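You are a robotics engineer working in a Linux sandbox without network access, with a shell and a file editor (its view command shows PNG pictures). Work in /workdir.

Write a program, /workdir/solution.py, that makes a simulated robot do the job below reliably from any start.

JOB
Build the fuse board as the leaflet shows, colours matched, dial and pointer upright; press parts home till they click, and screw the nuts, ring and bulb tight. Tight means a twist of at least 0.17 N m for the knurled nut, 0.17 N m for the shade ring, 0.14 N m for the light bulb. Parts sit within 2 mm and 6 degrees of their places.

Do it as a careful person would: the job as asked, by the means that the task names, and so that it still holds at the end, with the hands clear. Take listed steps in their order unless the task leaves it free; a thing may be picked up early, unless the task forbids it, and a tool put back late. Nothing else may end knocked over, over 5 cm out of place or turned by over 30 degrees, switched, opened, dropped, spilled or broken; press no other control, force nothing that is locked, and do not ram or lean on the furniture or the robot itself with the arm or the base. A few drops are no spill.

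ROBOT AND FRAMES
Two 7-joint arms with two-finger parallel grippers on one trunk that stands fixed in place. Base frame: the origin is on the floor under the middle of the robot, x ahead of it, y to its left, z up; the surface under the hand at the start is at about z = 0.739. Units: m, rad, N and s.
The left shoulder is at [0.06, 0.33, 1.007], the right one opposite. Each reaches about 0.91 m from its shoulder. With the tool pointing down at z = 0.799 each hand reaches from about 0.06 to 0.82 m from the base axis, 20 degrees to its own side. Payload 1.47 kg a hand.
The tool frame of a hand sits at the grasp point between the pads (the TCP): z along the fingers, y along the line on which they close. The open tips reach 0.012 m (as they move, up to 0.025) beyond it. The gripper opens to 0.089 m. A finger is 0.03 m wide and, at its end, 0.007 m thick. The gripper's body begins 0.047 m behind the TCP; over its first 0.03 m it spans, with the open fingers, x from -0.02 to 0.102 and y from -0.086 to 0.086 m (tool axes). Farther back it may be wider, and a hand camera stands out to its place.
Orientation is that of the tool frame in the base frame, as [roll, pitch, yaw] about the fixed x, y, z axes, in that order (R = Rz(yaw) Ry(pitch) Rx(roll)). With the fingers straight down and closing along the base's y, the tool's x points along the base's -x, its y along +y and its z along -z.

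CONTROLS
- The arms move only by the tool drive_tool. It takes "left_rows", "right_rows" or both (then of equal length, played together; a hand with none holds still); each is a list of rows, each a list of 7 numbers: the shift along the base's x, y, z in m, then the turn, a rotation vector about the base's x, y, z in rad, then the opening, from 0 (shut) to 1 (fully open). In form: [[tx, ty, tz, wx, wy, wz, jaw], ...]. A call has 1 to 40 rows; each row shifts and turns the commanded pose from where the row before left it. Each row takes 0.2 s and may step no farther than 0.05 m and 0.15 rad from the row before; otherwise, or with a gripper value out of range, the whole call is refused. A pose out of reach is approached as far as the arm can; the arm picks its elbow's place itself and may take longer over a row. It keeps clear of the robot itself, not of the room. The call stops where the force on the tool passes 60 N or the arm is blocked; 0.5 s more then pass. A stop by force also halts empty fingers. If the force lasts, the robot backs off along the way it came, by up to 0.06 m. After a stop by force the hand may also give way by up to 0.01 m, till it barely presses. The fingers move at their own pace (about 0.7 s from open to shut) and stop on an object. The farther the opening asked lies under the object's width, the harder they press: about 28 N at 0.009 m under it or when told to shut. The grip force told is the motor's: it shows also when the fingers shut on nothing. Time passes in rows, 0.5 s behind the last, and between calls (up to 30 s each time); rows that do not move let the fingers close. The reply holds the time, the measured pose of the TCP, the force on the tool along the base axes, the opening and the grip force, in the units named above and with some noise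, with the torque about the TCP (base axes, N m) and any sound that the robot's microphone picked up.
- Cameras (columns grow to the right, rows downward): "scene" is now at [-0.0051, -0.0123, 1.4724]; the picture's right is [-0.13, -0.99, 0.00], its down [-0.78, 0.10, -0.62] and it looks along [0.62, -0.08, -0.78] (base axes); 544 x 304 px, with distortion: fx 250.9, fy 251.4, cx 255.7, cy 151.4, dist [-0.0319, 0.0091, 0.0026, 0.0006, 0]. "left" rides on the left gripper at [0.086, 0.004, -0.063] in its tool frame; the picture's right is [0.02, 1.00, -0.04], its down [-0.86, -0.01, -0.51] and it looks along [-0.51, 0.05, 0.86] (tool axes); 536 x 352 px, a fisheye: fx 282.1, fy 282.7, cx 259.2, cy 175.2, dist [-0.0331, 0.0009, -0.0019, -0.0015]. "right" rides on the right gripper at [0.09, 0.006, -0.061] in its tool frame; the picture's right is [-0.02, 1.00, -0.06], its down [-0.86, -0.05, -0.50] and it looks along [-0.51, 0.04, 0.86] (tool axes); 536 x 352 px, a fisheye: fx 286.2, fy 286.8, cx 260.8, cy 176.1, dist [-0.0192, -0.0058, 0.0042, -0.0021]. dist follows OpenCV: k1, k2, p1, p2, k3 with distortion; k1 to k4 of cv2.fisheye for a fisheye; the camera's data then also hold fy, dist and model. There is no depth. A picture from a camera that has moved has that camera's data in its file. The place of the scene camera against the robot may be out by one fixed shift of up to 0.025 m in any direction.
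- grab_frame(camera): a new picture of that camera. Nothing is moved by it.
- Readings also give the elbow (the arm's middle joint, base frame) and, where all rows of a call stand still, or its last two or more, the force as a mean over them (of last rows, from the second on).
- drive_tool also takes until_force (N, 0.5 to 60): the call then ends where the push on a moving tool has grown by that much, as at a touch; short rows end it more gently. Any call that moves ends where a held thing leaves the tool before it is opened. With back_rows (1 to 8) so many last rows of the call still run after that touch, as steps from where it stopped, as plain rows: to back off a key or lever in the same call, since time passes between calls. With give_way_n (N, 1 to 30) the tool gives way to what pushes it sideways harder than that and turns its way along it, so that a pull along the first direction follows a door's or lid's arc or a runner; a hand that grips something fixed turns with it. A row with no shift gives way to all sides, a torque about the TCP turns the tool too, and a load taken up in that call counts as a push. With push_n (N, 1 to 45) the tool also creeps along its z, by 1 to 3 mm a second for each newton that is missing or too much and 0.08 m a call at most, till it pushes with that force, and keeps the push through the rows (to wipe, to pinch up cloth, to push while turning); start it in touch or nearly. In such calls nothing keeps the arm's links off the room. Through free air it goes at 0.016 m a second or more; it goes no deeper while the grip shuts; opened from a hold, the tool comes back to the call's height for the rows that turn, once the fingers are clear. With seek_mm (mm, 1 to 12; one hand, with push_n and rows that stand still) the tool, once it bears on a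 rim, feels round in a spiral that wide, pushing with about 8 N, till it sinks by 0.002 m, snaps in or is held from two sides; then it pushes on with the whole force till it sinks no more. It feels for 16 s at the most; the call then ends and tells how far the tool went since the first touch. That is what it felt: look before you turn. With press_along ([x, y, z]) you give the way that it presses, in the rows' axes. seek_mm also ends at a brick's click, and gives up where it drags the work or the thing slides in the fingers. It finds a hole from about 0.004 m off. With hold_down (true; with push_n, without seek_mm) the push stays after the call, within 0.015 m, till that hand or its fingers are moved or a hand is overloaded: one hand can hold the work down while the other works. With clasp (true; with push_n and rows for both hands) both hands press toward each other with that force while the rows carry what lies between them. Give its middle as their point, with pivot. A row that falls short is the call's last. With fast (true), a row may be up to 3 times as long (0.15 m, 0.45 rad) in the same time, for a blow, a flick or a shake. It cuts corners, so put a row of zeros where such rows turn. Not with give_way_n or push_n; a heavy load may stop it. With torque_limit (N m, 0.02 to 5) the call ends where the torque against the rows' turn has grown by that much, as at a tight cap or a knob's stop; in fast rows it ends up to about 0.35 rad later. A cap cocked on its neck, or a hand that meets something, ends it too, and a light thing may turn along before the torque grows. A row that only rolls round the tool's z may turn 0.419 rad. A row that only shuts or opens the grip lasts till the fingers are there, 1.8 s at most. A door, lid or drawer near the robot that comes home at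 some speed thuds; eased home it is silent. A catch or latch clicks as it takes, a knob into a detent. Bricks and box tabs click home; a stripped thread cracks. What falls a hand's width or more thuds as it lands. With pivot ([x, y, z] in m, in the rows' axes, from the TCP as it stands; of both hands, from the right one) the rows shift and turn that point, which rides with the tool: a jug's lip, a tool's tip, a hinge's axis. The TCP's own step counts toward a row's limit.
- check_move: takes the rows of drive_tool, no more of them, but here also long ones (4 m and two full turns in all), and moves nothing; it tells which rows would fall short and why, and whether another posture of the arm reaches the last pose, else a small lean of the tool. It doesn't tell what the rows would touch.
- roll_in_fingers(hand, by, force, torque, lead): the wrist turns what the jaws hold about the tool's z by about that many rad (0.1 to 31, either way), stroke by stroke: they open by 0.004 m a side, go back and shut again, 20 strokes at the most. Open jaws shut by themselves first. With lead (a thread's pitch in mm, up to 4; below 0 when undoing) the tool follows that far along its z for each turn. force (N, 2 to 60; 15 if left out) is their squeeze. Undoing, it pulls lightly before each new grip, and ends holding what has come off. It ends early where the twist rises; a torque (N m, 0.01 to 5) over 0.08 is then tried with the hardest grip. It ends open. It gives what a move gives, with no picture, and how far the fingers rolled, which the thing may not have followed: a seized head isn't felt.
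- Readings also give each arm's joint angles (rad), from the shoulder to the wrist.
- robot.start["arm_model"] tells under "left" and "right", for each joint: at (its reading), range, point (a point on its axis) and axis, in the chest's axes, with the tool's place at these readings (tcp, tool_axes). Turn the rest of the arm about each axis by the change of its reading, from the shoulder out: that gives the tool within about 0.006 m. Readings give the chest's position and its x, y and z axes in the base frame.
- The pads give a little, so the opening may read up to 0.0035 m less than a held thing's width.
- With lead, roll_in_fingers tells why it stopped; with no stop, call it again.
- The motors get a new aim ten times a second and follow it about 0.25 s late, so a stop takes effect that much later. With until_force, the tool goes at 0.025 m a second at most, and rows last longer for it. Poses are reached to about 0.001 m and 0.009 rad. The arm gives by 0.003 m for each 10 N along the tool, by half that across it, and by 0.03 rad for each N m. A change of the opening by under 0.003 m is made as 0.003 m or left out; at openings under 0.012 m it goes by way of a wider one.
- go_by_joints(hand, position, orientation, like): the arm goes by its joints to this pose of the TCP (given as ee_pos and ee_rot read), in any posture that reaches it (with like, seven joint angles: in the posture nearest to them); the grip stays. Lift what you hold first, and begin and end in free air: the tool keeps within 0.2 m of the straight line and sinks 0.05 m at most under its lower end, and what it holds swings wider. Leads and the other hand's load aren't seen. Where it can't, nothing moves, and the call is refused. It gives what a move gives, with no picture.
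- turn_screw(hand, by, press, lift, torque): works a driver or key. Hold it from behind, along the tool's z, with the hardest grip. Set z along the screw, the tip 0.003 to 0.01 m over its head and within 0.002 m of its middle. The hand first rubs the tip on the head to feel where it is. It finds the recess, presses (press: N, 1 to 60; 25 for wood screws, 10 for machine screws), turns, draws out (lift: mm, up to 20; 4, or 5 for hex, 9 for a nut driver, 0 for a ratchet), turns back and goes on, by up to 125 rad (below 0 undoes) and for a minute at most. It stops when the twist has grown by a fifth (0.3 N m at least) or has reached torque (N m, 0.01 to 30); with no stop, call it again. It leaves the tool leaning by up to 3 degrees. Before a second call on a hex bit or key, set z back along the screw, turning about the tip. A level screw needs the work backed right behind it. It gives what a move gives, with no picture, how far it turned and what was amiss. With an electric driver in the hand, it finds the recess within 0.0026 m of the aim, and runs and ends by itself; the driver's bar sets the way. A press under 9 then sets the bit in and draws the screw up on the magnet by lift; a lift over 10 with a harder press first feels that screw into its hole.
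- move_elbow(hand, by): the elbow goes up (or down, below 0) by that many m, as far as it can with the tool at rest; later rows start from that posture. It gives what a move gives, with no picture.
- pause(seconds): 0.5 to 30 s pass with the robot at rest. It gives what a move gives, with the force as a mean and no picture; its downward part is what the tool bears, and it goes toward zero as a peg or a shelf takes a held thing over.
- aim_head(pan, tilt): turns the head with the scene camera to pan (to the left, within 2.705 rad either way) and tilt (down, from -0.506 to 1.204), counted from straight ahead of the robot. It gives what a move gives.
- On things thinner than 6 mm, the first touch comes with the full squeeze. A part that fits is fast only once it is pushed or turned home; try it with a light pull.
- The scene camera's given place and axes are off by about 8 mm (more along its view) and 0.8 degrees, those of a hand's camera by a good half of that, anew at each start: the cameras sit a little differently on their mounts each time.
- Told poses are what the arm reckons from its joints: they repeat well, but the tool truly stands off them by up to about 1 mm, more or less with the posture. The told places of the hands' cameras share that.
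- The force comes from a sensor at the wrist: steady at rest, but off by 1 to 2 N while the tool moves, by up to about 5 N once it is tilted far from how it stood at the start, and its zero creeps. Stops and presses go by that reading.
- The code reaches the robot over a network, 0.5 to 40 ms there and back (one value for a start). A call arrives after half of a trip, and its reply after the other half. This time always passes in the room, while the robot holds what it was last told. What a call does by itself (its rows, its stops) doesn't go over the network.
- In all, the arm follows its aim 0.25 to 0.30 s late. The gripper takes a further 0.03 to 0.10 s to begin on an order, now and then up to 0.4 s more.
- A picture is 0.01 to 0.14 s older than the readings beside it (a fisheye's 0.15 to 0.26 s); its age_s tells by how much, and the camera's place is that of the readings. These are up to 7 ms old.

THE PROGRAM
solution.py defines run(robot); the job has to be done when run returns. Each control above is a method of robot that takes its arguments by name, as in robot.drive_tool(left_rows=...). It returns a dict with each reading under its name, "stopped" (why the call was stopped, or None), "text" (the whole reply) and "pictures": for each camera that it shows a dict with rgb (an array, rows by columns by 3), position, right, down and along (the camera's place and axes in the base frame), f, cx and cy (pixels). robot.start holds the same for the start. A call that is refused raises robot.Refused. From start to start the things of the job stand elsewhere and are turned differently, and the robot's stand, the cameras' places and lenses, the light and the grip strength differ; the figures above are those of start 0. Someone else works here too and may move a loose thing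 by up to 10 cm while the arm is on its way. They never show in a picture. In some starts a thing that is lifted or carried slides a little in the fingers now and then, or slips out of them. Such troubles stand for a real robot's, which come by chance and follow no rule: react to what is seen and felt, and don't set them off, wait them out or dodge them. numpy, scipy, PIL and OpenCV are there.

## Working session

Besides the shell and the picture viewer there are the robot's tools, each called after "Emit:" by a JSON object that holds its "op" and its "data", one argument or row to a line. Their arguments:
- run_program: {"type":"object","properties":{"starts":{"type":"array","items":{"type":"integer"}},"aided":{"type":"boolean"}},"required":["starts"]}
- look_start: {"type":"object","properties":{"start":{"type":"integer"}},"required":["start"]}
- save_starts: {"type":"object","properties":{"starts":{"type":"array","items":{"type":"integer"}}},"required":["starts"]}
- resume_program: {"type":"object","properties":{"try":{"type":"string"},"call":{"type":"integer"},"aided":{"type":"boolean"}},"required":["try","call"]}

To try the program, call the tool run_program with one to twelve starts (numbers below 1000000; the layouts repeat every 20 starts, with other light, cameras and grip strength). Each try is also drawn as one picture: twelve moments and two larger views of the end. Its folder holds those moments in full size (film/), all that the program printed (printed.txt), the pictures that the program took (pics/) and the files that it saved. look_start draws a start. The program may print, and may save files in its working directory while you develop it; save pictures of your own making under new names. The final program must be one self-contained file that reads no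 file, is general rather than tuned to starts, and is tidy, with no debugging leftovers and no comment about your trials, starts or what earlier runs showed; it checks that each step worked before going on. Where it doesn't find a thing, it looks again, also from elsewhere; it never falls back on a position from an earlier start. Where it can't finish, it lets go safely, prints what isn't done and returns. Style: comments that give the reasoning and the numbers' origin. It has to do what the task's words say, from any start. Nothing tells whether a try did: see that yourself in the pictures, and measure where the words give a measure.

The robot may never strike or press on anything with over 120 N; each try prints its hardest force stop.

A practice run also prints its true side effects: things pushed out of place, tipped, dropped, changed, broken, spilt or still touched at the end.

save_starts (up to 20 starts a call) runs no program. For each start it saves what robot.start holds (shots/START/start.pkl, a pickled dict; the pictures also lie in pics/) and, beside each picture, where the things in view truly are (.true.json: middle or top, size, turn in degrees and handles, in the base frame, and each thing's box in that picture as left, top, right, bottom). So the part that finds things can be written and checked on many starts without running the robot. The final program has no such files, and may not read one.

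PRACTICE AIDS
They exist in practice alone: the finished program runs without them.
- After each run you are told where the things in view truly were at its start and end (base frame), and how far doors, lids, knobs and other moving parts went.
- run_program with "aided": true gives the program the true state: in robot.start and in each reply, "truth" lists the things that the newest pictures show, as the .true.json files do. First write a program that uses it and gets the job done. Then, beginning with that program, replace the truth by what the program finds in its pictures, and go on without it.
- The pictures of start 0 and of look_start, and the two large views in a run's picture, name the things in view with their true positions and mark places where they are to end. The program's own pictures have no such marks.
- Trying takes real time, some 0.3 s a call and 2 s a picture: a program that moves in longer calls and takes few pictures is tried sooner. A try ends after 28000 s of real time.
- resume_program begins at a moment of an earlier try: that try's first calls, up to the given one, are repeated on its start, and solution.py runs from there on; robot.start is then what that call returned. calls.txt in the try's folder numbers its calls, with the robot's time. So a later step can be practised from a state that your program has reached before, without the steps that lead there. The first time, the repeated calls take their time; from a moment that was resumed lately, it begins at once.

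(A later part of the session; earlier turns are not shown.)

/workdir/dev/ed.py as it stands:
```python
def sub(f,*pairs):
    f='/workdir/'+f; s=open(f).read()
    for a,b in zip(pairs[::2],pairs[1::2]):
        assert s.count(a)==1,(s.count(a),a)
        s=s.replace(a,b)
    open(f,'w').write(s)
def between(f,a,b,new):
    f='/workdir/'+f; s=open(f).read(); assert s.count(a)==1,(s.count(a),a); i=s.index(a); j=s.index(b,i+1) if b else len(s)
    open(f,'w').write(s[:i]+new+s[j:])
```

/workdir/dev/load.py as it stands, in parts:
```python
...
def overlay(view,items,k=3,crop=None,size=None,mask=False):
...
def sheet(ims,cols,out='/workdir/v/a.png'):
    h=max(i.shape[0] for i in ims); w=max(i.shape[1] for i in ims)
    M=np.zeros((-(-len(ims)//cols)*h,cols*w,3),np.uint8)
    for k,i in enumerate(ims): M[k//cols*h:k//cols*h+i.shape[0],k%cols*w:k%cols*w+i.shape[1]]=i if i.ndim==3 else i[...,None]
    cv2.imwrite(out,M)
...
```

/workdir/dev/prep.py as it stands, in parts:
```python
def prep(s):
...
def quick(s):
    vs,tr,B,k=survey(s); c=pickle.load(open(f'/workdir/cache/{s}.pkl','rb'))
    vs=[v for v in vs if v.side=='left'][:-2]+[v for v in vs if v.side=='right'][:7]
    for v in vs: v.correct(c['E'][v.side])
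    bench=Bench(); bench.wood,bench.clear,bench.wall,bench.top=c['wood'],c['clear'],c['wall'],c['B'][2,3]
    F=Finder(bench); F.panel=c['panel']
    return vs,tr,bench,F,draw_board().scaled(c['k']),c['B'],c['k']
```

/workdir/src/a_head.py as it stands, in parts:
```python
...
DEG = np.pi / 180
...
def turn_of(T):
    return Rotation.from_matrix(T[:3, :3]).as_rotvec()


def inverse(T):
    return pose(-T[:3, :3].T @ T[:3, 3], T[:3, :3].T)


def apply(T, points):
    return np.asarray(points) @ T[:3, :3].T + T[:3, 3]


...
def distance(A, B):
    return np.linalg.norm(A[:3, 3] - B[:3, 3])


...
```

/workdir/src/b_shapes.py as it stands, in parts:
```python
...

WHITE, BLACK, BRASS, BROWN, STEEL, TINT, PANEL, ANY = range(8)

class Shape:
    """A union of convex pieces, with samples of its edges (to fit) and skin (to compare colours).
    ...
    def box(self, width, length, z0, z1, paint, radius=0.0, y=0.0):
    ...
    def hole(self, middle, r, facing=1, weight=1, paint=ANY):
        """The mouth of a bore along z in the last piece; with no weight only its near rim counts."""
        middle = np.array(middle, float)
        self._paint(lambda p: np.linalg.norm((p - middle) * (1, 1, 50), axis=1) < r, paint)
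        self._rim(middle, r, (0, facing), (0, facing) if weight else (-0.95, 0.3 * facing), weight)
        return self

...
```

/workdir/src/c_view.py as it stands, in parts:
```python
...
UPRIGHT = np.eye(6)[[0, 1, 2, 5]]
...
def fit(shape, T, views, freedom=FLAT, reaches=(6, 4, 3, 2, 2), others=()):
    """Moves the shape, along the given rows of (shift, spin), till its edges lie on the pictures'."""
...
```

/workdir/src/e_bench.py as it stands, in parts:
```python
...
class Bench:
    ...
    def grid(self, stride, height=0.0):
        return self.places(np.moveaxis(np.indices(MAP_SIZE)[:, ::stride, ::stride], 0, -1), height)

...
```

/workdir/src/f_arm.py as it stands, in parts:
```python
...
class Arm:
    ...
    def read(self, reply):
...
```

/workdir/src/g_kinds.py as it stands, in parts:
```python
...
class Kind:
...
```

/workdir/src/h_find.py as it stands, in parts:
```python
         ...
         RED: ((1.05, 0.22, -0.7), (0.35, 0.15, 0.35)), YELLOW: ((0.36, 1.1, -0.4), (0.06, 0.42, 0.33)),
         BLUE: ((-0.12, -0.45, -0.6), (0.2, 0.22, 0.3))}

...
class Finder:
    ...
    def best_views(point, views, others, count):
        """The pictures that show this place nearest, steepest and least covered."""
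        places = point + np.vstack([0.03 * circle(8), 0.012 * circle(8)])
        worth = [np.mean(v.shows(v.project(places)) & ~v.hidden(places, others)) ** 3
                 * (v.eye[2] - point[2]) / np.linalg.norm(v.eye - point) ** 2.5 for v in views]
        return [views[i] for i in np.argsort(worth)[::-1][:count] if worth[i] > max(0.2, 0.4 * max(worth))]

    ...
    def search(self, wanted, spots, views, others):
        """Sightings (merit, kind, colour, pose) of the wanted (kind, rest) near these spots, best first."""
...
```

View /workdir/v/a.png

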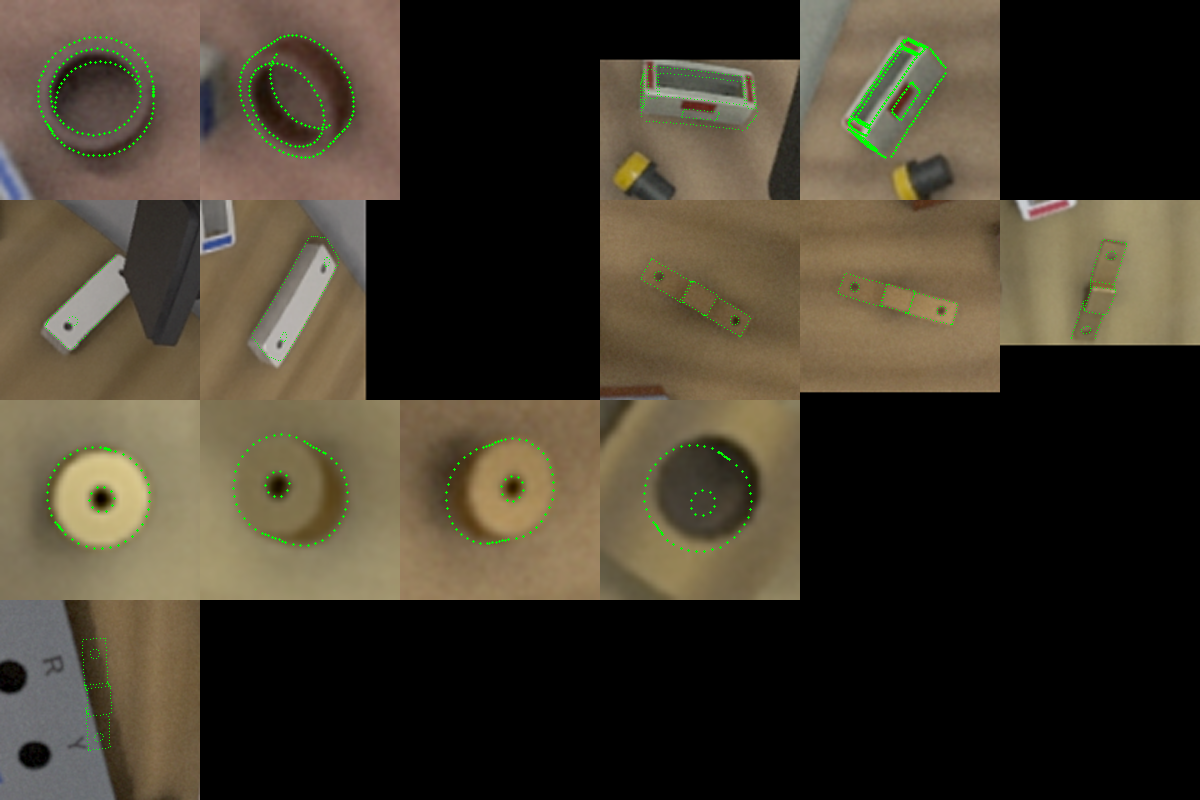

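```bash
cd /workdir && cat > t.py <<'E'
exec(open('/workdir/dev/load.py').read()); exec(open('/workdir/dev/prep.py').read())
W,H,R=map(float,sys.argv[1:4])
ims=[]
for s in (0,1,3,7,8,14,16,19):
    vs,tr,bench,F,board,B,k=quick(s)
    kd=Kind('stand',Shape().box(W,W,0,H,ANY).hole((0,0,H),R,paint=BLACK),k,4)
    bulb=[x[3] for x in pickle.load(open(f'/workdir/cache/inv{s}.pkl','rb'))[1] if x[1]=='light bulb'][0]
    g=bench.grid(16); spots=g[np.linalg.norm(g-bulb[:3,3],axis=2)<.16]
    m,_,_,T,sc,terms=F.search([(kd,0)],spots,vs,[(board,B)])[0]
    sh=kd.shape; p=apply(T,sh.middle); bv=F.best_views(p,vs,[(board,B)],3); print(s,round(k,3),round(m,2),terms,p,distance(T,bulb))
    r=[overlay(v,[(sh,T)],crop=(p,sh.radius*1.3),size=200) for v in bv]; ims+=r+[0*r[0]]*(3-len(r))
sheet(ims,6)
E
python3 t.py 46 20 13.5
```

```text
0 0.946 0.3 [0.3554 0.3087 0.8648] [ 0.6772 -0.3797  0.7481] 0.13815693107720237
1 1.006 0.36 [0.4348 0.4327 0.7269] [ 0.7592 -0.3489  0.7461] 0.16168398288643826
3 1.035 0.31 [0.3672 0.3075 0.864 ] [ 0.4519 -0.1477  0.7452] 0.09521940571507873
7 1.075 0.35 [0.3571 0.3805 0.9225] [ 0.5549 -0.366   0.7557] 0.15127312154798359
8 1.008 0.33 [0.3403 0.3751 0.8509] [ 0.5887 -0.2183  0.7408] 0.13706971311342725
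14 1.072 0.36 [0.3979 0.3774 0.8962] [ 0.6428 -0.3442  0.7588] 0.14891846403178327
16 0.997 0.32 [0.3877 0.2923 0.9456] [ 0.5375 -0.4177  0.7516] 0.15040831229966914
19 0.943 0.39 [0.2957 0.4682 0.99  ] [ 0.8029 -0.2894  0.7472] 0.1454841894411424
```

View /workdir/v/a.png

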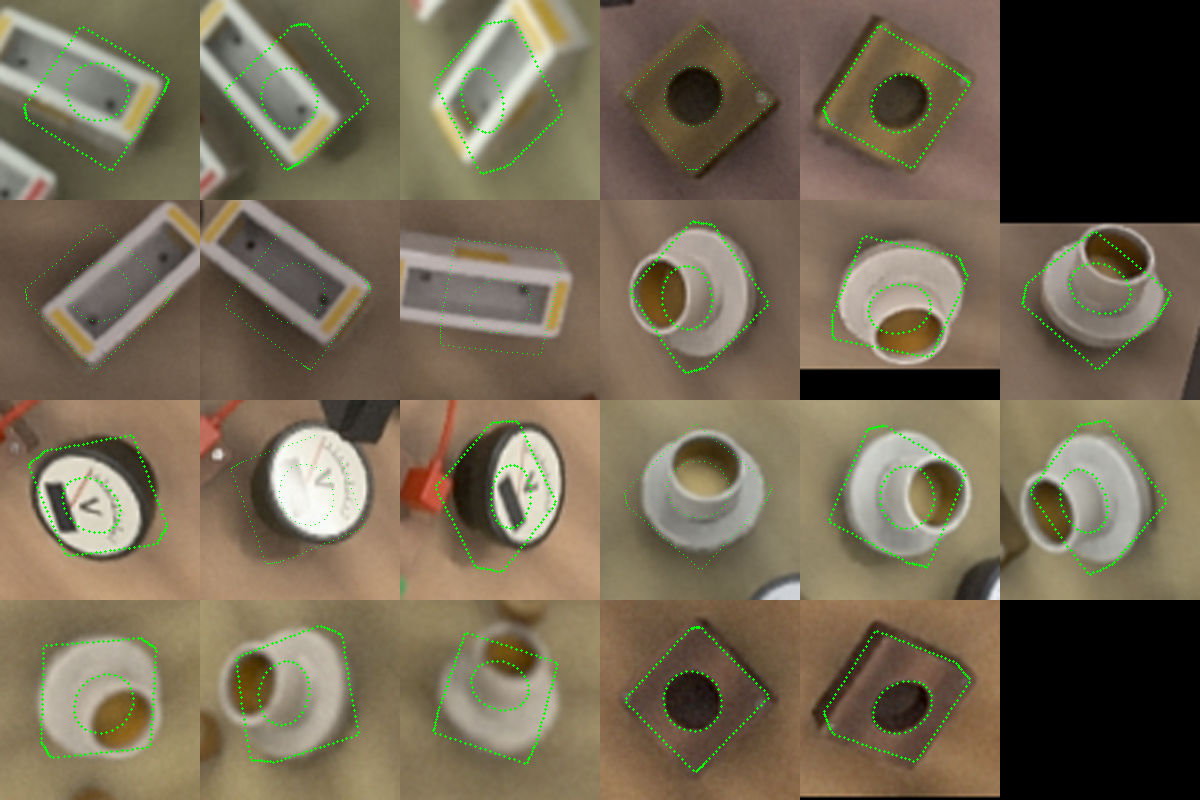

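```bash
cd /workdir/dev && python3 - <<'E'
from ed import *
sub('src/b_shapes.py',"WHITE, BLACK, BRASS, BROWN, STEEL, TINT, PANEL, ANY = range(8)","WHITE, BLACK, BRASS, BROWN, STEEL, TIMBER, TINT, PANEL, ANY = range(9)")
sub('src/h_find.py',"BLUE: ((-0.12, -0.45, -0.6), (0.2, 0.22, 0.3))}","BLUE: ((-0.12, -0.45, -0.6), (0.2, 0.22, 0.3)), TIMBER: ((0.38, 0.38, -0.7), (0.12, 0.2, 0.4))}")
E
cd .. && cat > t.py <<'E'
exec(open('/workdir/dev/load.py').read()); exec(open('/workdir/dev/prep.py').read())
W,H,R=map(float,sys.argv[1:4])
ims=[]
for s in (0,1,3,4,5,7,8,10,12,14,16,19):
    vs,tr,bench,F,board,B,k=quick(s)
    kd=Kind('stand',Shape().box(W,W,0,H,TIMBER).hole((0,0,H),R,paint=BLACK),k,4)
    P=np.array([x[3][:3,3] for x in pickle.load(open(f'/workdir/cache/inv{s}.pkl','rb'))[1]])
    g=bench.grid(16).reshape(-1,3); spots=g[(g[:,0]>.3)&(g[:,0]<.95)&(g[:,1]>-.6)&(g[:,1]<.3)]
    S=[x for x in F.search([(kd,0)],spots,vs,[(board,B)]) if np.linalg.norm(P-x[3][:3,3],axis=1).min()>.045]
    m,_,_,T,sc,terms=S[0]
    sh=kd.shape; p=apply(T,sh.middle); bv=F.best_views(p,vs,[(board,B)],3); print(s,round(k,3),round(m,2),terms,p,apply(inverse(B),p),turn_of(inverse(B)@T)[2]/DEG%90,(fit(sh,T,bv,UPRIGHT)-T)[2,3])
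    r=[overlay(v,[(sh,T)],crop=(p,sh.radius*1.3),size=160) for v in bv]; ims+=r+[0*r[0]]*(3-len(r))
sheet(ims,9)
E
python3 t.py 50 17 13.8
```

```text
0 0.946 0.39 [0.4059 0.3745 0.9977] [ 0.7462 -0.4833  0.7466] [0.3857 0.0483 0.008 ] 80.89210056711022 0.0025696957757924688
1 1.006 0.59 [0.7787 0.4656 0.9599] [ 0.7591 -0.3494  0.7446] [0.3977 0.063  0.0086] 75.11176729542069 5.749992838111062e-05
3 1.035 0.46 [0.6047 0.3362 0.9953] [ 0.721  -0.2855  0.7436] [0.3398 0.1945 0.0088] 13.269127291615746 0.0008718420589324261
4 1.02 0.43 [0.4755 0.414  0.9503] [ 0.7362 -0.3842  0.7572] [0.3807 0.0498 0.0087] 82.37230369532266 0.0022430829719554124
5 1.042 0.54 [0.6609 0.4531 0.9712] [ 0.7165 -0.4566  0.7405] [0.3618 0.1175 0.0089] 87.53546331398265 0.0015074117996216607
7 1.075 0.51 [0.7154 0.4862 0.7703] [ 0.7411 -0.3774  0.7541] [0.3377 0.1551 0.0091] 14.833542310491168 0.0009735226342150183
8 1.008 0.47 [0.57   0.4485 0.8953] [ 0.7488 -0.113   0.7393] [0.3794 0.1423 0.0086] 7.5682483912679 0.0018977551882627397
10 0.924 0.54 [0.7401 0.4182 0.9347] [ 0.7129 -0.3265  0.7452] [0.3687 0.0776 0.0079] 0.8846851305218308 0.0006334828829623884
12 0.942 0.54 [0.724  0.4334 0.9187] [ 0.7247 -0.3116  0.7383] [ 0.2023 -0.4186  0.008 ] 5.661621464638472 0.00014721546904594707
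14 1.072 0.33 [0.2227 0.4522 0.9305] [ 0.7369 -0.381   0.7572] [0.3727 0.0636 0.0091] 69.82863759781368 0.0005573091032387012
16 0.997 0.56 [0.7873 0.3756 0.9906] [ 0.7044 -0.4086  0.7502] [ 0.277  -0.341   0.0085] 87.11030637199562 -0.0008585143173344134
19 0.943 0.56 [0.6568 0.4865 0.9916] [ 0.8043 -0.2888  0.7458] [0.4288 0.0075 0.008 ] 67.3569034225068 0.0011236051877089315
```

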